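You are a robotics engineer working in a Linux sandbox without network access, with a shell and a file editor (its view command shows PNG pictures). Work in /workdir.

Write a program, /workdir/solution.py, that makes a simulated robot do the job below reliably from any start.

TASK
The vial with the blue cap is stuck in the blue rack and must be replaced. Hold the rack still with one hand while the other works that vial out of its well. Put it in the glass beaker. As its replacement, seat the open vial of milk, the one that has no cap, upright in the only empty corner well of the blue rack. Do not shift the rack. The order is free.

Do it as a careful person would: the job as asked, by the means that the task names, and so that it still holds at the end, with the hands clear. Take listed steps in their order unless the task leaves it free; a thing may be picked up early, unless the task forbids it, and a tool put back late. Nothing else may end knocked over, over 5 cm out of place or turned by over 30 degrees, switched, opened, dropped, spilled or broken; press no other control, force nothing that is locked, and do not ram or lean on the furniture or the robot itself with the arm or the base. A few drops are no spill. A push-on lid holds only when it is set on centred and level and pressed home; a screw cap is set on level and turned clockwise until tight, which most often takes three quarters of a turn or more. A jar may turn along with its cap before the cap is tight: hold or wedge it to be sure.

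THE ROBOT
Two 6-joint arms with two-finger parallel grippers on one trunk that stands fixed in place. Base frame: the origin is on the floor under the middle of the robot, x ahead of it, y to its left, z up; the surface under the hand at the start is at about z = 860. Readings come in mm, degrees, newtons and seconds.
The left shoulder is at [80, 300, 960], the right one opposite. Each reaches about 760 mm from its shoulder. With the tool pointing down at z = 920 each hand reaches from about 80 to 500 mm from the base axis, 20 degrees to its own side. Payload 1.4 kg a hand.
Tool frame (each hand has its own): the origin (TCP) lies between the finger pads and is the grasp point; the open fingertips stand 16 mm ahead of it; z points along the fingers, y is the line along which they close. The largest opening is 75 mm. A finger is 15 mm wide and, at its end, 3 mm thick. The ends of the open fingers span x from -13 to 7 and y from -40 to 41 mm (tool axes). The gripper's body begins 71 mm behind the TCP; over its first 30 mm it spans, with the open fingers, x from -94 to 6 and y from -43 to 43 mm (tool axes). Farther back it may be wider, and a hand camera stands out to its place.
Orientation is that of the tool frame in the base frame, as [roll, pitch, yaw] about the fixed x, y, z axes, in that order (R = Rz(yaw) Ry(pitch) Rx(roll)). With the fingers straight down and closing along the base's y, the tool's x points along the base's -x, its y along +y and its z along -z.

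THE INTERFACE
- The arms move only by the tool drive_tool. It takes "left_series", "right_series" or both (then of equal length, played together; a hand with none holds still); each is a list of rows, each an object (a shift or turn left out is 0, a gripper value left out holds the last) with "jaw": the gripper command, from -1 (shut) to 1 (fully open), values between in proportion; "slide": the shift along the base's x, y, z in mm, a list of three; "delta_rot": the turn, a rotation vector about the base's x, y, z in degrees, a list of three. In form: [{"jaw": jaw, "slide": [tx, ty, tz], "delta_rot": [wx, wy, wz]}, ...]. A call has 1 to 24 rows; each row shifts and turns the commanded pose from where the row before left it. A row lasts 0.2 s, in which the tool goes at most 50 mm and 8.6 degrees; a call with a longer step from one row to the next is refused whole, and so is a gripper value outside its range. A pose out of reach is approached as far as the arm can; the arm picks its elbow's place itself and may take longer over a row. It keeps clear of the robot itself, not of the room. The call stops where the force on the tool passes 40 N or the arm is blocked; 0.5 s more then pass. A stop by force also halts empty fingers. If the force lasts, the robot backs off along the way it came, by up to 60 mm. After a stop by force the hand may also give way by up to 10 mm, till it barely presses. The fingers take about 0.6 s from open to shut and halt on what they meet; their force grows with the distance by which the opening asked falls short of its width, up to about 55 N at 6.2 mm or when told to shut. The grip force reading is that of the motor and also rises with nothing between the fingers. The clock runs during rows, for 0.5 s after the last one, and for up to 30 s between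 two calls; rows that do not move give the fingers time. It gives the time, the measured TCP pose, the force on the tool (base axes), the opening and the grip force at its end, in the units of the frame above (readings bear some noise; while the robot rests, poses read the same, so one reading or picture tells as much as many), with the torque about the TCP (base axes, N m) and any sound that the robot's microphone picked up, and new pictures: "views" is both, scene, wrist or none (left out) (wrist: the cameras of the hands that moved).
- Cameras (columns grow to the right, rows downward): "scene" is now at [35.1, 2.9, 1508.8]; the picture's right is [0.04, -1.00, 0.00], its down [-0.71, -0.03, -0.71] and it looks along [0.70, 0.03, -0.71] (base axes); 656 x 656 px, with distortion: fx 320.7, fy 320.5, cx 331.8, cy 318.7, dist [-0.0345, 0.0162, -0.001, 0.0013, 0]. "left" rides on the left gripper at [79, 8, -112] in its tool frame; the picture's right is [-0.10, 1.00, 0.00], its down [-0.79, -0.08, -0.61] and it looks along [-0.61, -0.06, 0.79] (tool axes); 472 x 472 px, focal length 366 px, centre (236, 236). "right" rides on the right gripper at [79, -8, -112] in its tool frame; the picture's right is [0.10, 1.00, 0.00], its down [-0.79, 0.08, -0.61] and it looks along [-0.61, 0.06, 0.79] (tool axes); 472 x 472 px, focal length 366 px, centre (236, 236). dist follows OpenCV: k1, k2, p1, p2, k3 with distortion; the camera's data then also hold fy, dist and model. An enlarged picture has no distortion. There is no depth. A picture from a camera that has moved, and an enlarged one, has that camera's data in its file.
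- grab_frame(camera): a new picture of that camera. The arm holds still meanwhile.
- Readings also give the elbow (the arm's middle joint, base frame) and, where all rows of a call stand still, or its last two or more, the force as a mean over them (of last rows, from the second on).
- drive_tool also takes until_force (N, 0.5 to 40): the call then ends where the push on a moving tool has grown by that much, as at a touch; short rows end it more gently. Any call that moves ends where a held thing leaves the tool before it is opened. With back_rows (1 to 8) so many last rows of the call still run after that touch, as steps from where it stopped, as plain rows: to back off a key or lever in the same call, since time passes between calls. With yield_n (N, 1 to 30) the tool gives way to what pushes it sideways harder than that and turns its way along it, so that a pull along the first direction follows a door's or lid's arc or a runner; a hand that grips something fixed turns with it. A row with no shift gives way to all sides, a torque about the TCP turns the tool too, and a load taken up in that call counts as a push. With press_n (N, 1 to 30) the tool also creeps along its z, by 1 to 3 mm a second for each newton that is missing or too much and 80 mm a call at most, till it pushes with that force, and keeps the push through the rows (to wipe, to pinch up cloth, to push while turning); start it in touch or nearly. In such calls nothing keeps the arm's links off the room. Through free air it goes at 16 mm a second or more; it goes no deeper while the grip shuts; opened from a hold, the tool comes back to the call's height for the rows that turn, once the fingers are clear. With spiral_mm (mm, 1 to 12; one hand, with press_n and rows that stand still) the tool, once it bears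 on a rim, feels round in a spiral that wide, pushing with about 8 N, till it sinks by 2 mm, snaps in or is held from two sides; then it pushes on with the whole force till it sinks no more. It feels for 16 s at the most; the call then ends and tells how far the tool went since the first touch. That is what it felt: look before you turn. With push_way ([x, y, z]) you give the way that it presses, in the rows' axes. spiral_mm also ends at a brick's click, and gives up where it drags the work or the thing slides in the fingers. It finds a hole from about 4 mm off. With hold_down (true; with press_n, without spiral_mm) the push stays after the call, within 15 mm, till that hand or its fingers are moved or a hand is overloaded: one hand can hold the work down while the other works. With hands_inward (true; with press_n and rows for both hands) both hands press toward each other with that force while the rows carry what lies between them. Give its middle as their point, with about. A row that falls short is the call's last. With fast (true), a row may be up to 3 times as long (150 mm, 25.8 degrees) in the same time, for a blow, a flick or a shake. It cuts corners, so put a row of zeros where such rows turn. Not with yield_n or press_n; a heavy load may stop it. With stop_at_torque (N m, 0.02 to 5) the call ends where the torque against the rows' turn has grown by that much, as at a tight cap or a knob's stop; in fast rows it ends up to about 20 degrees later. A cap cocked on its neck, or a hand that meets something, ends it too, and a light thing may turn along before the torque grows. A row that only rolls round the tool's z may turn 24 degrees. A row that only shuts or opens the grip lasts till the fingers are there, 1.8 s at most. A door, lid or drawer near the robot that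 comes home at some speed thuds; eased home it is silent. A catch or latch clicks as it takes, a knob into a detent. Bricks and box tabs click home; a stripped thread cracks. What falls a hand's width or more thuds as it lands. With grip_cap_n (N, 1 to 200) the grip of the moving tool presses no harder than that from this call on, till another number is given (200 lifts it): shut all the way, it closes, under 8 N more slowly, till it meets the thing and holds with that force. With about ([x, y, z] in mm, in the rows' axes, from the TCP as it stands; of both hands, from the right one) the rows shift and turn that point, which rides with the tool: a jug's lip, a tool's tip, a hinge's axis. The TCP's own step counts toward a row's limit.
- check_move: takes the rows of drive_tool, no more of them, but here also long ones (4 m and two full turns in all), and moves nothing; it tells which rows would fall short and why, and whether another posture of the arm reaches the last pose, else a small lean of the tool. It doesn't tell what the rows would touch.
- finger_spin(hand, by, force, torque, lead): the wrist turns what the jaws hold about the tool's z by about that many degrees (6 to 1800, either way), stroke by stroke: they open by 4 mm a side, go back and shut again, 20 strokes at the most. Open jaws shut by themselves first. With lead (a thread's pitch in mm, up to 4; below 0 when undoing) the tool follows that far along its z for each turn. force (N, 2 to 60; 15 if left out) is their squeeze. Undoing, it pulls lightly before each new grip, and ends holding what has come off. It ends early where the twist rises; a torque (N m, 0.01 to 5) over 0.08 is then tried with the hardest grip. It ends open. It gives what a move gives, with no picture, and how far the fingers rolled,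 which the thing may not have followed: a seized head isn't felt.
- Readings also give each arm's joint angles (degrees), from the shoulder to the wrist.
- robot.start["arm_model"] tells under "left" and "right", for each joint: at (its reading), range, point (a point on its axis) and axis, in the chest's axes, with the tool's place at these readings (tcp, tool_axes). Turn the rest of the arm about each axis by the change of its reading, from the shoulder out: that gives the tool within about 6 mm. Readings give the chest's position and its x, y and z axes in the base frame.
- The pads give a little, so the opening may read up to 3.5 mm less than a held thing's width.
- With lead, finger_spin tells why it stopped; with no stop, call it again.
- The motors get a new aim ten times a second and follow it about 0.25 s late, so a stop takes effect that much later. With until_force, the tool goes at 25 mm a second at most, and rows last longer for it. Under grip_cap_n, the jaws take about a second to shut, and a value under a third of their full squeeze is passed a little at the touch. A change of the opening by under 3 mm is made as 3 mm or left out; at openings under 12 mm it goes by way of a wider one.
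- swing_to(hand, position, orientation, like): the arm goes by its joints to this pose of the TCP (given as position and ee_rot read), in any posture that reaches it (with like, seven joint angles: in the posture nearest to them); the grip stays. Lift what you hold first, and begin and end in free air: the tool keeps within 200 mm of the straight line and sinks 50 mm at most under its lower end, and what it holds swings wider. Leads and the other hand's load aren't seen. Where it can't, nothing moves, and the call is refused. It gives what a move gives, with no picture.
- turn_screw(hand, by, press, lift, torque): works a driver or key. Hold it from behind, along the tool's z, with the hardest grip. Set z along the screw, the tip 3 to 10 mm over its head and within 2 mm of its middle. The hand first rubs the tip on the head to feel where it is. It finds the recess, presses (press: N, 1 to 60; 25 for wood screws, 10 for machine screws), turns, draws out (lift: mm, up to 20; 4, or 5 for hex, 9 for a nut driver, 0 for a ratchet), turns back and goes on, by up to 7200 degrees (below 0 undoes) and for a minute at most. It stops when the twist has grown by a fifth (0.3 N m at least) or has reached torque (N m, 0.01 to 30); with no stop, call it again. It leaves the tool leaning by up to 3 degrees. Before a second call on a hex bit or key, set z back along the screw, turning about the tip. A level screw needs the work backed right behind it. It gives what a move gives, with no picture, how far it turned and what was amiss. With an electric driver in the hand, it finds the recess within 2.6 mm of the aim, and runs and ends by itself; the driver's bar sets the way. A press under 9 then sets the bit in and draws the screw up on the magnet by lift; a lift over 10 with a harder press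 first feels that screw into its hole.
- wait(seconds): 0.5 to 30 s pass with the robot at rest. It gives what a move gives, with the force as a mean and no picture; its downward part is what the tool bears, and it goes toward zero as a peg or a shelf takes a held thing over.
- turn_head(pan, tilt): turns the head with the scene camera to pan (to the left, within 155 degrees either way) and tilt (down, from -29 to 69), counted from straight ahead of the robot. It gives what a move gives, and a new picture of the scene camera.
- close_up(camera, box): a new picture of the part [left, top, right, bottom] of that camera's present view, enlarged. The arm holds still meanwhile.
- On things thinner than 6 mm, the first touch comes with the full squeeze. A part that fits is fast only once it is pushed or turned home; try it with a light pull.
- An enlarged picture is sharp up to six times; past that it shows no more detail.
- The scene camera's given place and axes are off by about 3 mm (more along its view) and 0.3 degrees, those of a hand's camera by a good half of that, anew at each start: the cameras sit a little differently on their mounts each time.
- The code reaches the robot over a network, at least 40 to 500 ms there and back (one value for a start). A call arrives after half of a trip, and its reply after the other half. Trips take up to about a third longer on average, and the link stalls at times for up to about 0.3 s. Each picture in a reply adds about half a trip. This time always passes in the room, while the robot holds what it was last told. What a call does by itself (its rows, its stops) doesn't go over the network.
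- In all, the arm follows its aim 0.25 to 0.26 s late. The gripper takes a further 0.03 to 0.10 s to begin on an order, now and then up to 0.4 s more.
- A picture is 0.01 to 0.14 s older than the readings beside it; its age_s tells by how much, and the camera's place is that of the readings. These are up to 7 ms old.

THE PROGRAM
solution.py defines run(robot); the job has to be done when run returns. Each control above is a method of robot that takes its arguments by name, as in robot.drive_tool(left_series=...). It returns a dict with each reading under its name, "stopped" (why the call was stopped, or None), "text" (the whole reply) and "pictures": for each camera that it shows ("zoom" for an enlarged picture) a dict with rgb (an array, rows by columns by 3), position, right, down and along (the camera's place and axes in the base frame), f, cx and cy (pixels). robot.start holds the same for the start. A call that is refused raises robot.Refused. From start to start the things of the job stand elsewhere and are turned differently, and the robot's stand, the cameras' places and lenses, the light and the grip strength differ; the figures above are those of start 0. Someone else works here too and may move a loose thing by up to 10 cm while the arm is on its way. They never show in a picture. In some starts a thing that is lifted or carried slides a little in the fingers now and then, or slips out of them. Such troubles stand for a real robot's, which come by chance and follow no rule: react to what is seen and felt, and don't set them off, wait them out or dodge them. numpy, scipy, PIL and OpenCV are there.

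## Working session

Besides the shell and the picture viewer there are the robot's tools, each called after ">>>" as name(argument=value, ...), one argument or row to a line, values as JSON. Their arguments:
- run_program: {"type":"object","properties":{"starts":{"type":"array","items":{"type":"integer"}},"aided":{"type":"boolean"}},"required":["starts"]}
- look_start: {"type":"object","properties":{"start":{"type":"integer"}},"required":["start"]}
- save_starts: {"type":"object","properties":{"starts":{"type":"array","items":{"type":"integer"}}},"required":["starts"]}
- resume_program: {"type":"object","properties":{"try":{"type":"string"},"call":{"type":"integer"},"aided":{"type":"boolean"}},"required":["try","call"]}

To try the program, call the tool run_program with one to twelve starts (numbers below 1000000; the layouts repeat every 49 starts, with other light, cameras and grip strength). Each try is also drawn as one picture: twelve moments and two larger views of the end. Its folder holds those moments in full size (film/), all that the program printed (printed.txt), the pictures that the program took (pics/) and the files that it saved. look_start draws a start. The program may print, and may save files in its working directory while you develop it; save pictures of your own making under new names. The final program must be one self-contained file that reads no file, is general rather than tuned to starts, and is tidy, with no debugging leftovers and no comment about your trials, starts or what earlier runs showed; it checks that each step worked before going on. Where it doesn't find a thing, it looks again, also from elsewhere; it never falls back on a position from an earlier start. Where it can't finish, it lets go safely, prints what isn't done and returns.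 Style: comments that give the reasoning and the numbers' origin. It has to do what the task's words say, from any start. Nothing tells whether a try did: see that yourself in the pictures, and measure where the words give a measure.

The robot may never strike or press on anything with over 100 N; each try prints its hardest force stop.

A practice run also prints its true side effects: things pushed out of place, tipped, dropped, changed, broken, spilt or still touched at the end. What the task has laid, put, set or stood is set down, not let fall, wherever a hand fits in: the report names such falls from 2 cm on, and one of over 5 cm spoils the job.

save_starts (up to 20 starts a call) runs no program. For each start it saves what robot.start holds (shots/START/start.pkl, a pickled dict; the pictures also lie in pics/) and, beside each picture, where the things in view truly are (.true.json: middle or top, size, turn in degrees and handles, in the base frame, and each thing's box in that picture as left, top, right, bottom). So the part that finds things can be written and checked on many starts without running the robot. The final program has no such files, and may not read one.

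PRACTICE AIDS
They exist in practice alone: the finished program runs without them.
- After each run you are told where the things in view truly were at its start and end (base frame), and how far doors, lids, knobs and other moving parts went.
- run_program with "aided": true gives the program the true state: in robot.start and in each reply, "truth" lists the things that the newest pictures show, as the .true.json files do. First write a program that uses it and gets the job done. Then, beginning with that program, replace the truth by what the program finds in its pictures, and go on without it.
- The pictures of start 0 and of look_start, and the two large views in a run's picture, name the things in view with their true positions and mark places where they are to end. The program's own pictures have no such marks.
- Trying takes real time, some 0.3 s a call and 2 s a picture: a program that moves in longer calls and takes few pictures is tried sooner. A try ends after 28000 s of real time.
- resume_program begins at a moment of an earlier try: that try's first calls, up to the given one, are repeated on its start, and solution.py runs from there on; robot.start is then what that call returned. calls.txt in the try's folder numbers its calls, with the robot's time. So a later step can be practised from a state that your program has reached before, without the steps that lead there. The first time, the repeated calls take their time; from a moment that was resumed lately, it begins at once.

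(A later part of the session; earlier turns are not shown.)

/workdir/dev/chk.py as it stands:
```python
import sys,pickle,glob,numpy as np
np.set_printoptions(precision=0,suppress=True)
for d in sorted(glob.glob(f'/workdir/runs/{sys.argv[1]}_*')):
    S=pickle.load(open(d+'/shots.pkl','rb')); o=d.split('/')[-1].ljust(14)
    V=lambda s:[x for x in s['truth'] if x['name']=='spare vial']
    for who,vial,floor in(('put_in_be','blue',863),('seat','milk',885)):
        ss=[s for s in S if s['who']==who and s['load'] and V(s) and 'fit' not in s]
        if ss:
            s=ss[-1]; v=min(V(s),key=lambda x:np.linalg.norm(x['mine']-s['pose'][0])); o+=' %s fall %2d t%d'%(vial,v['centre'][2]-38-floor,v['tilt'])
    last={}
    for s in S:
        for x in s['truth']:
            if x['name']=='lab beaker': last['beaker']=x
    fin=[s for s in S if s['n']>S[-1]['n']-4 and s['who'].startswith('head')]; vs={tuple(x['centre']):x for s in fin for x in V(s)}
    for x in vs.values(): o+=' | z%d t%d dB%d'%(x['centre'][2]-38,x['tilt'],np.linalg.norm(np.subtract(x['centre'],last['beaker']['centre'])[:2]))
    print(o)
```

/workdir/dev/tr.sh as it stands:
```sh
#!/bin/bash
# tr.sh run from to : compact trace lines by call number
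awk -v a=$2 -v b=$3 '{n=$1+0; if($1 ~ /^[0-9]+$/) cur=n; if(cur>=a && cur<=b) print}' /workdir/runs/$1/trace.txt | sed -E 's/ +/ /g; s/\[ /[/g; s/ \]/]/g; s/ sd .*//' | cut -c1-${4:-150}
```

>>> run_program(
  starts=[107,122,126,127,128,129,131,132],
  aided=true,
)

```text
start 107: the program ran to its end; ended at 240 s after 132 calls; force stops 0; side effects: none; picture: runs/035_start107/film.png
truly, at the start (base frame, mm): sample rack middle [498.0, 207.0, 903.0], turned -73.0 degrees; lab beaker middle [457.0, -96.0, 907.0], turned 162.0 degrees; spare vial middle [505.0, -285.0, 898.0], turned 151.0 degrees; vial cap middle [386.0, 341.0, 958.0], turned 17.0 degrees; sample vial middle [386.0, 341.0, 923.0], turned 17.0 degrees; mixer switch middle [648.0, -140.0, 896.0], turned to 0.0 degrees (shut 0.0, open 60.0); vial cap middle [518.0, 381.0, 958.0], turned 17.0 degrees; right bench drawer middle [502.0, -63.0, 718.0], slid to 0.0 (shut 0.0, open 360.0); sample vial middle [518.0, 381.0, 923.0], turned 17.0 degrees; vial cap middle [531.0, 337.0, 958.0], turned 17.0 degrees; sample vial middle [531.0, 337.0, 923.0], turned 17.0 degrees; vortex mixer plug middle [728.0, -368.0, 935.0], turned 180.0 degrees; vortex mixer cord middle [743.0, -277.0, 870.0]; vial cap middle [544.0, 293.0, 958.0], turned 17.0 degrees; vial cap middle [439.0, 165.0, 958.0], turned 17.0 degrees; sample vial middle [544.0, 293.0, 923.0], turned 17.0 degrees
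truly, at the end (base frame, mm): sample rack middle [498.0, 207.0, 903.0], turned -73.0 degrees; lab beaker middle [457.0, -96.0, 907.0], turned 162.0 degrees; spare vial middle [477.0, 32.0, 923.0], turned -172.0 degrees; vial cap middle [386.0, 341.0, 958.0], turned 17.0 degrees; sample vial middle [386.0, 341.0, 923.0], turned 17.0 degrees; vial cap middle [518.0, 381.0, 958.0], turned 17.0 degrees; sample vial middle [518.0, 381.0, 923.0], turned 17.0 degrees; vial cap middle [531.0, 337.0, 958.0], turned 17.0 degrees; sample vial middle [531.0, 337.0, 923.0], turned 17.0 degrees; vial cap middle [544.0, 293.0, 958.0], turned 17.0 degrees; sample vial middle [544.0, 293.0, 923.0], turned 17.0 degrees; right bay front latch middle [642.0, 525.0, 984.0], turned to 90.0 degrees (shut 0.0, open 90.0); vial cap middle [557.0, 249.0, 958.0], turned 17.0 degrees; sample vial middle [557.0, 249.0, 923.0], turned 17.0 degrees; vial cap middle [571.0, 205.0, 958.0], turned 17.0 degrees; sample vial middle [571.0, 205.0, 923.0], turned 17.0 degrees
truly, parts that move: mixer switch turns from 0 (shut) to 60 (open) degrees: 0 at the start, 0 to 0 on the way, 0 at the end; right bench drawer slides from 0 (shut) to 360 (open) mm: 0 at the start, 0 to 0 on the way, 0 at the end; right bay front latch turns from 0 (shut) to 90 (open) degrees: 90 at the start, 90 to 90 on the way, 90 at the end; mixer cup slides from 0 (shut) to 4 (open) mm: -0 at the start, -0 to -0 on the way, -0 at the end
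10> plan_routes L t48 a5 b80 s+0/+0 f16 c37
10> plan_hold c30 [-138.   -0.] t48.0
10> plan_hold c21 [92. -0.] t16.0
80> plan_routes R t46 a5 b69 s+0/+0 f16 c13
Done: both vials are seen in their places.

start 122: the program ran to its end; ended at 384 s after 217 calls; force stops 0; side effects: none; picture: runs/035_start122/film.png
truly, at the start (base frame, mm): sample rack middle [588.0, 254.0, 903.0], turned 96.0 degrees; lab beaker middle [640.0, -191.0, 907.0], turned -64.0 degrees; spare vial middle [551.0, -298.0, 898.0], turned 5.0 degrees; sample vial middle [512.0, 315.0, 923.0], turned -174.0 degrees; sample vial middle [517.0, 270.0, 923.0], turned -174.0 degrees; vial cap middle [512.0, 315.0, 958.0], turned -174.0 degrees; vial cap middle [517.0, 270.0, 958.0], turned -174.0 degrees; sample vial middle [522.0, 224.0, 923.0], turned -174.0 degrees; vial cap middle [522.0, 224.0, 958.0], turned -174.0 degrees; sample vial middle [527.0, 178.0, 923.0], turned -174.0 degrees; vial cap middle [527.0, 178.0, 958.0], turned -174.0 degrees; sample vial middle [531.0, 132.0, 923.0], turned -174.0 degrees; vial cap middle [531.0, 132.0, 958.0], turned -174.0 degrees; sample vial middle [536.0, 87.0, 923.0], turned -174.0 degrees; vial cap middle [536.0, 87.0, 958.0], turned -174.0 degrees; right bench drawer middle [602.0, -63.0, 718.0], slid to 0.0 (shut 0.0, open 360.0)
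truly, at the end (base frame, mm): sample rack middle [588.0, 254.0, 903.0], turned 96.0 degrees; lab beaker middle [640.0, -192.0, 907.0], turned -64.0 degrees; spare vial middle [640.0, 420.0, 923.0], turned 64.0 degrees; vial cap middle [503.0, 407.0, 958.0], turned -174.0 degrees; vial cap middle [507.0, 361.0, 958.0], turned -174.0 degrees; sample vial middle [503.0, 407.0, 923.0], turned -174.0 degrees; sample vial middle [507.0, 361.0, 923.0], turned -174.0 degrees; vial cap middle [512.0, 315.0, 958.0], turned -174.0 degrees; sample vial middle [512.0, 315.0, 923.0], turned -174.0 degrees; vial cap middle [517.0, 270.0, 958.0], turned -174.0 degrees; sample vial middle [517.0, 270.0, 923.0], turned -174.0 degrees; vial cap middle [522.0, 224.0, 958.0], turned -174.0 degrees; sample vial middle [522.0, 224.0, 923.0], turned -174.0 degrees; vial cap middle [527.0, 178.0, 958.0], turned -174.0 degrees; sample vial middle [527.0, 178.0, 923.0], turned -174.0 degrees; vial cap middle [531.0, 132.0, 958.0], turned -174.0 degrees
truly, parts that move: right bench drawer slides from 0 (shut) to 360 (open) mm: 0 at the start, 0 to 0 on the way, 0 at the end; mixer switch turns from 0 (shut) to 60 (open) degrees: 0 at the start, 0 to 0 on the way, 0 at the end; count button slides from 0 (shut) to 3 (open) mm: -0 at the start, -0 to -0 on the way, -0 at the end; mixer cup slides from 0 (shut) to 4 (open) mm: -0 at the start, -0 to -0 on the way, -0 at the end; right bay front latch turns from 0 (shut) to 90 (open) degrees: 90 at the start, 90 to 90 on the way, 90 at the end
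10> plan_routes L t44 a5 b81 s+0/+0 f0 c21 > R t52 a6 b80 s+0/+0 f16 c37
10> plan_hold c43 [-138.    0.] t62.0
80> plan_routes R t52 a6 b80 s+0/+0 f16 c37
129> plan_routes R t40 a5 b65 s+0/+0 f0 c1 > L t54 a6 b64 s+0/-20 f16 c23
171> plan_routes L t54 a6 b64 s+0/-20 f16 c23
Done: both vials are seen in their places.

start 126: the program ran to its end; ended at 295 s after 173 calls; force stops 0; side effects: none; picture: runs/035_start126/film.png
truly, at the start (base frame, mm): sample rack middle [584.0, 111.0, 903.0], turned -169.0 degrees; spare vial middle [548.0, 174.0, 923.0], turned -78.0 degrees; lab beaker middle [615.0, -292.0, 907.0], turned 95.0 degrees; spare vial middle [545.0, -139.0, 898.0], turned -165.0 degrees; vial cap middle [548.0, 174.0, 958.0], turned -78.0 degrees; right bench drawer middle [552.0, -113.0, 718.0], slid to 0.0 (shut 0.0, open 360.0); sample vial middle [440.0, 11.0, 923.0], turned -78.0 degrees; vial cap middle [440.0, 11.0, 958.0], turned -78.0 degrees; vial cap middle [485.0, 20.0, 958.0], turned -78.0 degrees; vial cap middle [530.0, 30.0, 958.0], turned -78.0 degrees; mixer switch middle [698.0, -190.0, 896.0], turned to 0.0 degrees (shut 0.0, open 60.0); vial cap middle [575.0, 39.0, 958.0], turned -78.0 degrees; count button middle [728.0, 295.0, 932.0], slid to -0.0 (shut 0.0, open 3.0); sample vial middle [728.0, 211.0, 923.0], turned -78.0 degrees; vial cap middle [620.0, 48.0, 958.0], turned -78.0 degrees; vial cap middle [728.0, 211.0, 958.0], turned -78.0 degrees
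truly, at the end (base frame, mm): sample rack middle [584.0, 111.0, 903.0], turned -169.0 degrees; spare vial middle [623.0, -288.0, 902.0], turned -138.0 degrees; lab beaker middle [619.0, -290.0, 907.0], turned 95.0 degrees; spare vial middle [412.0, 144.0, 923.0], turned -142.0 degrees; vial cap middle [623.0, -288.0, 937.0], turned -138.0 degrees; right bay front latch middle [692.0, 475.0, 984.0], turned to 90.0 degrees (shut 0.0, open 90.0)
truly, parts that move: right bench drawer slides from 0 (shut) to 360 (open) mm: 0 at the start, 0 to 0 on the way, 0 at the end; mixer switch turns from 0 (shut) to 60 (open) degrees: 0 at the start, 0 to 0 on the way, 0 at the end; count button slides from 0 (shut) to 3 (open) mm: -0 at the start, -0 to -0 on the way, -0 at the end; right bay front latch turns from 0 (shut) to 90 (open) degrees: 90 at the start, 90 to 90 on the way, 90 at the end; middle bench drawer slides from 0 (shut) to 360 (open) mm: 0 at the start, 0 to 0 on the way, 0 at the end; mixer cup slides from 0 (shut) to 4 (open) mm: -0 at the start, -0 to -0 on the way, -0 at the end
10> plan_routes L t48 a5 b80 s+0/+0 f0 c9 > R t48 a5 b80 s+0/+0 f16 c31
10> plan_hold c29 [-138.    0.] t48.0
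10> plan_hold cinf [-46.  46.] t32.0
81> plan_routes R t48 a5 b80 s+0/+0 f16 c31
!! 114 beaker moved [2. 2. 0.]
!! 120 beaker moved [-2.  0. -1.]
128> plan_routes R t48 a5 b64 s+0/-10 f16 c17
Done: both vials are seen in their places.

start 127: the program ran to its end; ended at 296 s after 175 calls; force stops 0; side effects: none; picture: runs/035_start127/film.png
truly, at the start (base frame, mm): sample rack middle [503.0, 134.0, 903.0], turned 86.0 degrees; lab beaker middle [526.0, -279.0, 907.0], turned -83.0 degrees; spare vial middle [556.0, -193.0, 898.0], turned -169.0 degrees; sample vial middle [444.0, 299.0, 923.0], turned 177.0 degrees; sample vial middle [441.0, 253.0, 923.0], turned 177.0 degrees; vial cap middle [444.0, 299.0, 958.0], turned 177.0 degrees; vial cap middle [441.0, 253.0, 958.0], turned 177.0 degrees; sample vial middle [438.0, 207.0, 923.0], turned 177.0 degrees; vial cap middle [438.0, 207.0, 958.0], turned 177.0 degrees; sample vial middle [436.0, 161.0, 923.0], turned 177.0 degrees; vial cap middle [436.0, 161.0, 958.0], turned 177.0 degrees; sample vial middle [433.0, 115.0, 923.0], turned 177.0 degrees; vial cap middle [433.0, 115.0, 958.0], turned 177.0 degrees; sample vial middle [430.0, 69.0, 923.0], turned 177.0 degrees; vial cap middle [430.0, 69.0, 958.0], turned 177.0 degrees; sample vial middle [427.0, 23.0, 923.0], turned 177.0 degrees
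truly, at the end (base frame, mm): sample rack middle [503.0, 134.0, 903.0], turned 86.0 degrees; lab beaker middle [526.0, -280.0, 907.0], turned -83.0 degrees; spare vial middle [582.0, 288.0, 923.0], turned -165.0 degrees; tray 5 rack front left well top [582.0, 291.0, 885.0], turned 86.0 degrees; vial cap middle [444.0, 299.0, 958.0], turned 176.0 degrees; sample vial middle [444.0, 299.0, 923.0], turned 176.0 degrees; vial cap middle [441.0, 253.0, 958.0], turned 176.0 degrees; sample vial middle [441.0, 253.0, 923.0], turned 176.0 degrees; vial cap middle [439.0, 207.0, 958.0], turned 176.0 degrees; vial cap middle [527.0, -282.0, 937.0], turned 115.0 degrees; sample vial middle [439.0, 207.0, 923.0], turned 176.0 degrees; right bay front latch middle [642.0, 525.0, 984.0], turned to 90.0 degrees (shut 0.0, open 90.0); vial cap middle [436.0, 161.0, 958.0], turned 176.0 degrees; sample vial middle [436.0, 161.0, 923.0], turned 176.0 degrees; vial cap middle [433.0, 115.0, 958.0], turned 176.0 degrees; sample vial middle [433.0, 115.0, 923.0], turned 176.0 degrees
truly, parts that move: right bench drawer slides from 0 (shut) to 360 (open) mm: 0 at the start, 0 to 0 on the way, 0 at the end; right bay front latch turns from 0 (shut) to 90 (open) degrees: 90 at the start, 90 to 90 on the way, 90 at the end; count button slides from 0 (shut) to 3 (open) mm: -0 at the start, -0 to -0 on the way, -0 at the end; mixer switch turns from 0 (shut) to 60 (open) degrees: 0 at the start, 0 to 0 on the way, 0 at the end; mixer cup slides from 0 (shut) to 4 (open) mm: -0 at the start, -0 to -0 on the way, -0 at the end
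10> plan_routes L t44 a5 b81 s+0/+0 f0 c12 > R t32 a4 b82 s+0/+0 f16 c24
10> plan_hold c26 [-138.   -0.] t40.0
!! 21 rack moved [0. 0. 0.] 1.0
79> plan_routes R t32 a4 b82 s+0/+0 f16 c24
123> plan_routes L t65 a7 b70 s+10/-30 f16 c47
!! 169 rack moved [0. 0. 0.] 0.0
Done: both vials are seen in their places.

start 128: the program ran to its end; ended at 324 s after 171 calls; force stops 0; side effects: none; picture: runs/035_start128/film.png
truly, at the start (base frame, mm): sample rack middle [538.0, 304.0, 903.0], turned -88.0 degrees; lab beaker middle [606.0, -143.0, 907.0], turned 54.0 degrees; spare vial middle [489.0, -129.0, 898.0], turned -173.0 degrees; tray 5 rack front left well top [475.0, 141.0, 885.0], turned -88.0 degrees; vial cap middle [470.0, 279.0, 958.0], turned 2.0 degrees; sample vial middle [606.0, 329.0, 923.0], turned 2.0 degrees; sample vial middle [608.0, 283.0, 923.0], turned 2.0 degrees; sample vial middle [605.0, 375.0, 923.0], turned 2.0 degrees; vial cap middle [606.0, 329.0, 958.0], turned 2.0 degrees; vial cap middle [608.0, 283.0, 958.0], turned 2.0 degrees; sample vial middle [609.0, 237.0, 923.0], turned 2.0 degrees; vial cap middle [605.0, 375.0, 958.0], turned 2.0 degrees; vial cap middle [609.0, 237.0, 958.0], turned 2.0 degrees; sample vial middle [603.0, 421.0, 923.0], turned 2.0 degrees; sample vial middle [611.0, 191.0, 923.0], turned 2.0 degrees; vial cap middle [603.0, 421.0, 958.0], turned 2.0 degrees
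truly, at the end (base frame, mm): sample rack middle [538.0, 304.0, 903.0], turned -88.0 degrees; lab beaker middle [606.0, -143.0, 907.0], turned 54.0 degrees; spare vial middle [472.0, 143.0, 923.0], turned -152.0 degrees; tray 5 rack front left well top [475.0, 141.0, 885.0], turned -88.0 degrees; vial cap middle [463.0, 462.0, 958.0], turned 2.0 degrees; sample vial middle [463.0, 462.0, 923.0], turned 2.0 degrees; vial cap middle [601.0, 467.0, 958.0], turned 2.0 degrees; vial cap middle [603.0, 421.0, 958.0], turned 2.0 degrees; sample vial middle [601.0, 467.0, 923.0], turned 2.0 degrees; vial cap middle [605.0, 375.0, 958.0], turned 2.0 degrees; sample vial middle [603.0, 421.0, 923.0], turned 2.0 degrees; sample vial middle [605.0, 375.0, 923.0], turned 2.0 degrees; vial cap middle [606.0, 329.0, 958.0], turned 2.0 degrees; sample vial middle [606.0, 329.0, 923.0], turned 2.0 degrees; vial cap middle [608.0, 283.0, 958.0], turned 2.0 degrees; sample vial middle [608.0, 283.0, 923.0], turned 2.0 degrees
truly, parts that move: mixer switch turns from 0 (shut) to 60 (open) degrees: 0 at the start, 0 to 0 on the way, 0 at the end; right bench drawer slides from 0 (shut) to 360 (open) mm: 0 at the start, 0 to 0 on the way, 0 at the end; mixer cup slides from 0 (shut) to 4 (open) mm: -0 at the start, -0 to -0 on the way, -0 at the end
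10> plan_routes L t36 a4 b82 s+0/+0 f0 c6 > R t48 a5 b80 s+0/+0 f16 c33
10> plan_hold c35 [-138.   46.] t59.0
10> plan_hold c21 [92. 46.] t20.0
78> plan_routes R t48 a5 b80 s+0/+0 f16 c33
121> plan_routes L t54 a6 b68 s+0/+0 f16 c20
Done: both vials are seen in their places.

start 129: the program ran to its end; ended at 292 s after 179 calls; force stops 0; side effects: none; picture: runs/035_start129/film.png
truly, at the start (base frame, mm): sample rack middle [615.0, 177.0, 903.0], turned 179.0 degrees; lab beaker middle [510.0, -154.0, 907.0], turned 52.0 degrees; spare vial middle [410.0, -121.0, 898.0], turned 175.0 degrees; sample vial middle [453.0, 109.0, 923.0], turned -90.0 degrees; vial cap middle [453.0, 109.0, 958.0], turned -90.0 degrees; vial cap middle [499.0, 109.0, 958.0], turned -90.0 degrees; mixer switch middle [648.0, -140.0, 896.0], turned to 0.0 degrees (shut 0.0, open 60.0); vial cap middle [593.0, 246.0, 958.0], turned -90.0 degrees; right bench drawer middle [502.0, -63.0, 718.0], slid to 0.0 (shut 0.0, open 360.0); vial cap middle [545.0, 109.0, 958.0], turned -90.0 degrees; vortex mixer plug middle [728.0, -368.0, 935.0], turned 180.0 degrees; vortex mixer cord middle [743.0, -277.0, 870.0]; vial cap middle [591.0, 108.0, 958.0], turned -90.0 degrees; count button middle [678.0, 345.0, 932.0], slid to -0.0 (shut 0.0, open 3.0); vortex mixer middle [728.0, -110.0, 903.0], turned -90.0 degrees; vial cap middle [637.0, 108.0, 958.0], turned -90.0 degrees
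truly, at the end (base frame, mm): sample rack middle [615.0, 177.0, 903.0], turned 180.0 degrees; lab beaker middle [510.0, -155.0, 907.0], turned 52.0 degrees; spare vial middle [453.0, 248.0, 923.0], turned -143.0 degrees; tray 5 rack front left well top [455.0, 247.0, 885.0], turned 180.0 degrees; right bay front latch middle [642.0, 525.0, 984.0], turned to 90.0 degrees (shut 0.0, open 90.0); vial cap middle [513.0, -153.0, 937.0], turned -151.0 degrees; vial cap middle [453.0, 109.0, 958.0], turned -90.0 degrees; count button middle [678.0, 345.0, 932.0], slid to -0.0 (shut 0.0, open 3.0); sample vial middle [453.0, 109.0, 923.0], turned -90.0 degrees; vial cap middle [499.0, 109.0, 958.0], turned -90.0 degrees; middle bench drawer middle [502.0, 650.0, 718.0], slid to 0.0 (shut 0.0, open 360.0)
truly, parts that move: mixer switch turns from 0 (shut) to 60 (open) degrees: 0 at the start, 0 to 0 on the way, 0 at the end; right bench drawer slides from 0 (shut) to 360 (open) mm: 0 at the start, 0 to 0 on the way, 0 at the end; count button slides from 0 (shut) to 3 (open) mm: -0 at the start, -0 to -0 on the way, -0 at the end; right bay front latch turns from 0 (shut) to 90 (open) degrees: 90 at the start, 90 to 90 on the way, 90 at the end; mixer cup slides from 0 (shut) to 4 (open) mm: -0 at the start, -0 to -0 on the way, -0 at the end; middle bench drawer slides from 0 (shut) to 360 (open) mm: 0 at the start, 0 to 0 on the way, 0 at the end
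10> plan_routes L t48 a5 b80 s+0/+0 f0 c8 > R t36 a4 b82 s+0/+0 f16 c25
10> plan_hold c34 [138.  -0.] t56.0
!! 38 rack moved [0. 0. 0.] 1.0
!! 52 rack moved [0. 0. 0.] 0.0
83> plan_routes R t36 a4 b82 s+0/+0 f16 c25
127> plan_routes L t48 a5 b68 s+0/+0 f16 c14
!! 173 rack moved [0. 0. 0.] 1.0
Done: both vials are seen in their places.

start 131: the program ran to its end; ended at 292 s after 181 calls; force stops 0; side effects: none; picture: runs/035_start131/film.png
truly, at the start (base frame, mm): sample rack middle [626.0, 136.0, 903.0], turned 178.0 degrees; lab beaker middle [636.0, -260.0, 907.0], turned 62.0 degrees; spare vial middle [528.0, -146.0, 898.0], turned 161.0 degrees; sample vial middle [463.0, 73.0, 923.0], turned -92.0 degrees; vial cap middle [463.0, 73.0, 958.0], turned -92.0 degrees; vial cap middle [509.0, 71.0, 958.0], turned -92.0 degrees; vial cap middle [606.0, 206.0, 958.0], turned -92.0 degrees; right bench drawer middle [602.0, -113.0, 718.0], slid to 0.0 (shut 0.0, open 360.0); vial cap middle [555.0, 70.0, 958.0], turned -92.0 degrees; mixer switch middle [748.0, -190.0, 896.0], turned to 0.0 degrees (shut 0.0, open 60.0); vial cap middle [600.0, 68.0, 958.0], turned -92.0 degrees; vial cap middle [646.0, 66.0, 958.0], turned -92.0 degrees; vortex mixer cord middle [843.0, -327.0, 870.0]; vortex mixer plug middle [828.0, -418.0, 935.0], turned 180.0 degrees
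truly, at the end (base frame, mm): sample rack middle [626.0, 136.0, 903.0], turned 178.0 degrees; lab beaker middle [636.0, -260.0, 907.0], turned 62.0 degrees; spare vial middle [468.0, 210.0, 923.0], turned -168.0 degrees; tray 5 rack front left well top [468.0, 211.0, 885.0], turned 178.0 degrees; vial cap middle [638.0, -258.0, 937.0], turned -145.0 degrees
truly, parts that move: right bench drawer slides from 0 (shut) to 360 (open) mm: 0 at the start, 0 to 0 on the way, 0 at the end; mixer switch turns from 0 (shut) to 60 (open) degrees: 0 at the start, 0 to 0 on the way, 0 at the end; right bay front latch turns from 0 (shut) to 90 (open) degrees: 90 at the start, 90 to 90 on the way, 90 at the end; mixer cup slides from 0 (shut) to 4 (open) mm: -0 at the start, -0 to -0 on the way, -0 at the end
10> plan_routes L t48 a5 b80 s+0/+0 f0 c10 > R t50 a6 b80 s+0/+0 f16 c37
10> plan_hold c33 [138.  -0.] t54.0
86> plan_routes R t50 a6 b80 s+0/+0 f16 c37
129> plan_routes L t65 a7 b66 s+0/+0 f16 c29
Done: both vials are seen in their places.

start 132: the program ran to its end; ended at 212 s after 131 calls; force stops 0; side effects: none; picture: runs/035_start132/film.png
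truly, at the start (base frame, mm): sample rack middle [498.0, 159.0, 903.0], turned -81.0 degrees; lab beaker middle [535.0, -200.0, 907.0], turned 45.0 degrees; spare vial middle [416.0, -262.0, 898.0], turned -44.0 degrees; mixer switch middle [698.0, -190.0, 896.0], turned to 0.0 degrees (shut 0.0, open 60.0); vial cap middle [406.0, 308.0, 958.0], turned 9.0 degrees; right bench drawer middle [552.0, -113.0, 718.0], slid to 0.0 (shut 0.0, open 360.0); sample vial middle [406.0, 308.0, 923.0], turned 9.0 degrees; vortex mixer cord middle [793.0, -327.0, 870.0]; vortex mixer middle [778.0, -160.0, 903.0], turned -90.0 degrees; sample vial middle [590.0, 10.0, 923.0], turned 9.0 degrees; mixer cup middle [790.0, -160.0, 958.0], slid to -0.0 (shut 0.0, open 4.0); vial cap middle [590.0, 10.0, 958.0], turned 9.0 degrees; vial cap middle [542.0, 329.0, 958.0], turned 9.0 degrees; sample vial middle [542.0, 329.0, 923.0], turned 9.0 degrees; sample vial middle [583.0, 56.0, 923.0], turned 9.0 degrees; vial cap middle [583.0, 56.0, 958.0], turned 9.0 degrees
truly, at the end (base frame, mm): sample rack middle [498.0, 159.0, 903.0], turned -81.0 degrees; lab beaker middle [535.0, -202.0, 907.0], turned 46.0 degrees; spare vial middle [452.0, -11.0, 923.0], turned -13.0 degrees; vial cap middle [406.0, 308.0, 958.0], turned 9.0 degrees; sample vial middle [406.0, 308.0, 923.0], turned 9.0 degrees; vial cap middle [542.0, 328.0, 958.0], turned 9.0 degrees; sample vial middle [542.0, 328.0, 923.0], turned 9.0 degrees; vial cap middle [549.0, 283.0, 958.0], turned 9.0 degrees; sample vial middle [549.0, 283.0, 923.0], turned 9.0 degrees; vial cap middle [556.0, 238.0, 958.0], turned 9.0 degrees; vial cap middle [539.0, -201.0, 937.0], turned -8.0 degrees; sample vial middle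 [556.0, 238.0, 923.0], turned 9.0 degrees; right bay front latch middle [692.0, 475.0, 984.0], turned to 90.0 degrees (shut 0.0, open 90.0); vial cap middle [563.0, 192.0, 958.0], turned 9.0 degrees; sample vial middle [563.0, 192.0, 923.0], turned 9.0 degrees
truly, parts that move: mixer switch turns from 0 (shut) to 60 (open) degrees: 0 at the start, 0 to 0 on the way, 0 at the end; right bench drawer slides from 0 (shut) to 360 (open) mm: 0 at the start, 0 to 0 on the way, 0 at the end; mixer cup slides from 0 (shut) to 4 (open) mm: -0 at the start, -0 to -0 on the way, -0 at the end; right bay front latch turns from 0 (shut) to 90 (open) degrees: 90 at the start, 90 to 90 on the way, 90 at the end
10> plan_routes R t50 a6 b80 s-20/+0 f16 c43
10> plan_hold c25 [-138.   -0.] t44.0
10> plan_hold c23 [92.  0.] t16.0
83> plan_routes R t40 a5 b69 s+0/+0 f16 c12
Done: both vials are seen in their places.
```

```bash
cd /workdir; python dev/chk.py 035; dev/tr.sh 035_start107 32 52 140; echo; dev/tr.sh 035_start126 106 124 130
```

```text
035_start107   blue fall 18 t1 milk fall  8 t1 | z885 t0 dB129
035_start122   blue fall 20 t1 milk fall  9 t0 | z885 t0 dB612
035_start126   blue fall  8 t1 milk fall  9 t1 | z864 t0 dB4 | z885 t0 dB480
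035_start127   blue fall 15 t2 milk fall  1 t0 | z885 t0 dB570
035_start128   blue fall 11 t1 milk fall 12 t2 | z885 t0 dB315
035_start129   blue fall 12 t1 milk fall  7 t2 | z885 t0 dB407
035_start131   blue fall 13 t1 milk fall  3 t2 | z885 t0 dB499
035_start132   blue fall 10 t1 milk fall  9 t1 | z885 t0 dB208
 32 60.6 L pull_out [430.5 167.2 967.1] lag [-0.5 -0. 3.5] [-0.2 0.1 -0.3] F [-2 1 1] gap 64.0 0
 33 63.6 L grasp [430.5 167.6 966.3] lag [-0.5 0.4 2.7] [-0.2 0.2 -0.] F [-1 0 0] gap 40.3 14
 34 65.0 L work_loos [430.5 167.5 966.5] b[436.5 165.3 885.2] lag [-0.5 0.2 -1.1] [-0.2 0.2 -0.] F [-3 1 -1] gap 40.3 14
 35 66.4 L work_loos [429.5 167.9 967.3] b[435. 166.1 885.9] lag [-1.5 0.6 -4.3] [0.1 0.5 0.1] F [2 1 -1] gap 40.3 13
 36 67.8 L work_loos [430.4 167.6 970.2] b[435.8 165.7 888.9] lag [-1.2 0.5 -5.3] [0.1 0.7 0.1] F [-2 1 -3] gap 40.3 14
 37 69.2 L work_loos [430.5 167.8 972.5] b[436. 166.1 891.2] lag [-1.2 0.7 -7.] [0.3 0.9 0.2] F [0 0 -1] gap 40.3 14
 38 70.6 L work_loos [430.7 167.9 974.5] b[436.3 166.1 893.2] lag [-1. 0.9 -8.9] [0.4 1. 0.3] F [0 0 -2] gap 40.3 13
 39 72.0 L work_loos [429.8 167.7 979.4] b[435.6 165.6 898.1] lag [-1.8 0.9 -8.] [0.3 1. 0.2] F [0 0 -2] gap 40.3 14
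 40 73.4 L work_loos [431.1 167.7 985.7] b[437.3 165.5 904.4] lag [-1. 0.9 -5.8] [0.2 0.8 0.2] F [-3 2 -2] gap 40.3 14
 41 74.8 L work_loos [430.4 167.5 988.1] b[436.4 165.4 906.8] lag [-1.3 0.8 -7.4] [0.3 0.8 0.1] F [0 0 -2] gap 40.3 14
 42 76.6 L work_loos [430.6 167.7 1000.3] b[436.9 165.4 919.1] lag [-1.2 0.9 -7.2] [0.2 0.6 0.1] F [0 0 -2] gap 40.3 14
 43 78.4 L work_loos [431. 167.9 1014.3] b[437.2 165.8 933.1] lag [-0.7 1.2 -5.4] [0.2 0.7 0.1] F [-1 1 -4] gap 40.3 14
 44 80.2 L work_loos [429.8 167.9 1024.1] b[435.4 166. 942.8] lag [-1.6 1.3 -7.7] [0.4 1. 0.1] F [0 0 -3] gap 40.3 14
 45 82.0 L work_loos [430.7 166.7 1038.6] b[437. 164.6 957.4] lag [-1.1 0.3 -5.2] [0.3 0.7 -0.] F [0 0 -1] gap 40.3 14
 46 84.0 R let_go_of [532.8 71.7 956.3] lag [2.1 1.7 3.3] [0.7 -0.9 0.] F [7 5 3] gap 0.0 36
 47 86.2 R let_go_of [530.7 68. 1006.6] lag [-0.7 -2.4 3.4] [0.2 -0.3 -0.] F [-14 -9 -6] gap 0.0 36
 48 88.0 L raise_to [429.7 167.2 1068.4] b[436.6 164.7 987.2] lag [-2. 0.7 -2.8] [0.1 0.2 -0.1] F [-4 2 -6] gap 40.3 13
 50 95.4 R park [302.9 -483. 1079.4] lag [3.4 -2.4 -0.6] [-0.2 -0.3 -0.] F [3 -1 2] gap 0.0 37
 51 fit blue [437.8 164. 986.8] moved [0.7 -0.5 -1.] lean [-0.2 -0.1] 0.55 ERR [0.7 -0.2 -0.2] tilt 1
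 52 99.8 L face [318. 41.6 1083.1] b[294.2 49.7 1004.4] lag [-1.1 1.8 -0.] [-0.2 -0.1 -0.3] F [0 2 -1] gap 40.3 14

106 view put_in_be TRUE vial[610.4 -288.5 928.] t1 beaker[612.4 -291.5] vial[542.4 -138.5 860.] t0
 rim [619.5 -290.1 947.3] 0.53
107 fit blue [610.5 -291.1 925.7] moved [-0.7 0. 0.2] lean [0.3 -0.] 0.52 ERR [0.2 -2.6 -2.3] tilt 1
108 187.9 R lower [611.8 -290.2 1008.9] b[618.7 -290.6 928.5] lag [-1.1 -2. 5.1] [-0.3 -0.1 -0.2] F [1 0 2] gap 40.9 8
109 189.6 R lower [613.2 -289.9 997.6] b[619. -290.4 917.1] lag [-2.3 -2.1 3.6] [-0.3 -0.2 -0.2] F [-1 -1 1] gap 40.9 8
110 191.3 R lower [616.8 -290. 991.] b[622.7 -290.5 910.5] lag [-0.7 -2.4 7.] [-0.3 -0.6 -0.2] F [0 -1 1] gap 40.9 8
111 192.8 R lower [616.3 -289.6 979.9] b[621.1 -290. 899.3] lag [-0.8 -2.3 5.7] [-0.3 -0.3 -0.2] F [2 0 3] gap 40.9 7
112 194.4 R lower [616.3 -289.5 970.7] b[621.2 -289.9 890.1] lag [-0.9 -2.2 6.5] [-0.3 -0.3 -0.1] F [0 0 2] gap 40.9 8
113 195.9 R lower [616.3 -289.6 961.1] b[621.4 -290. 880.5] lag [-1. -2.2 6.9] [-0.3 -0.5 -0.1] F [0 0 2] gap 40.9 8
!! 114 beaker moved [2. 2. 0.]
114 197.2 R lower [617.4 -289.4 957.9] b[622.8 -289.8 877.3] lag [-0.1 -2.1 9.3] [-0.3 -0.7 -0.1] F [0 -1 2] gap 40.9 7
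115 198.4 R lower [618.8 -289.1 957.6] b[624.7 -289.6 877.1] lag [1.7 -1.6 13.] [-0.3 -1.3 -0.] F [0 -1 2] gap 40.9 7
116 199.7 R lower [619.6 -289.6 956.7] b[625.9 -290. 876.2] lag [3.8 -1.9 16.1] [-0.3 -2.1 -0.] F [2 0 4] gap 40.9 8
117 200.9 R lower [616.7 -289.1 946.7] b[621.7 -289.6 866.1] lag [3. -1.4 9.9] [-0.4 -1.7 -0.1] F [-7 -1 0] gap 40.9 7
118 view put_in_be TRUE vial[621.4 -287.5 871.] t1 beaker[618.4 -289.5] vial[542.4 -138.5 860.] t0
119 203.2 R put_in_be [618. -289.1 948.6] lag [4.2 -1.4 11.8] [-0.4 -2. -0.1] F [-3 0 1] gap 44.9 0
!! 120 beaker moved [-2. 0. -1.]
120 205.6 R put_in_be [612.6 -289.5 966.7] lag [-1.1 -1.8 -4.5] [-0.4 0.6 -0.] F [-4 -1 -2] gap 45.1 0
121 view put_in_be TRUE vial[620.4 -287.5 864.] t0 beaker[616.4 -289.5] vial[542.4 -138.5 860.] t0
 rim [616.4 -289.8 951.5] 0.39
122 208.5 R back_off [613.7 -289.2 985.3] lag [-0.2 -1.5 -3.9] [-0.4 0.5 -0.] F [-5 0 -2] gap 45.1 0
123 210.6 R back_off [599. -289.2 1030.2] lag [1.1 -1.2 -11.8] [-0.4 1.3 0.1] F [-5 -1 -6] gap 45.1 0
124 214.7 R park [302.5 -481.6 1080.1] lag [2.9 -1. 0.2] [-0.3 0. 0.4] F [2 -2 4] gap 45.1 0
```

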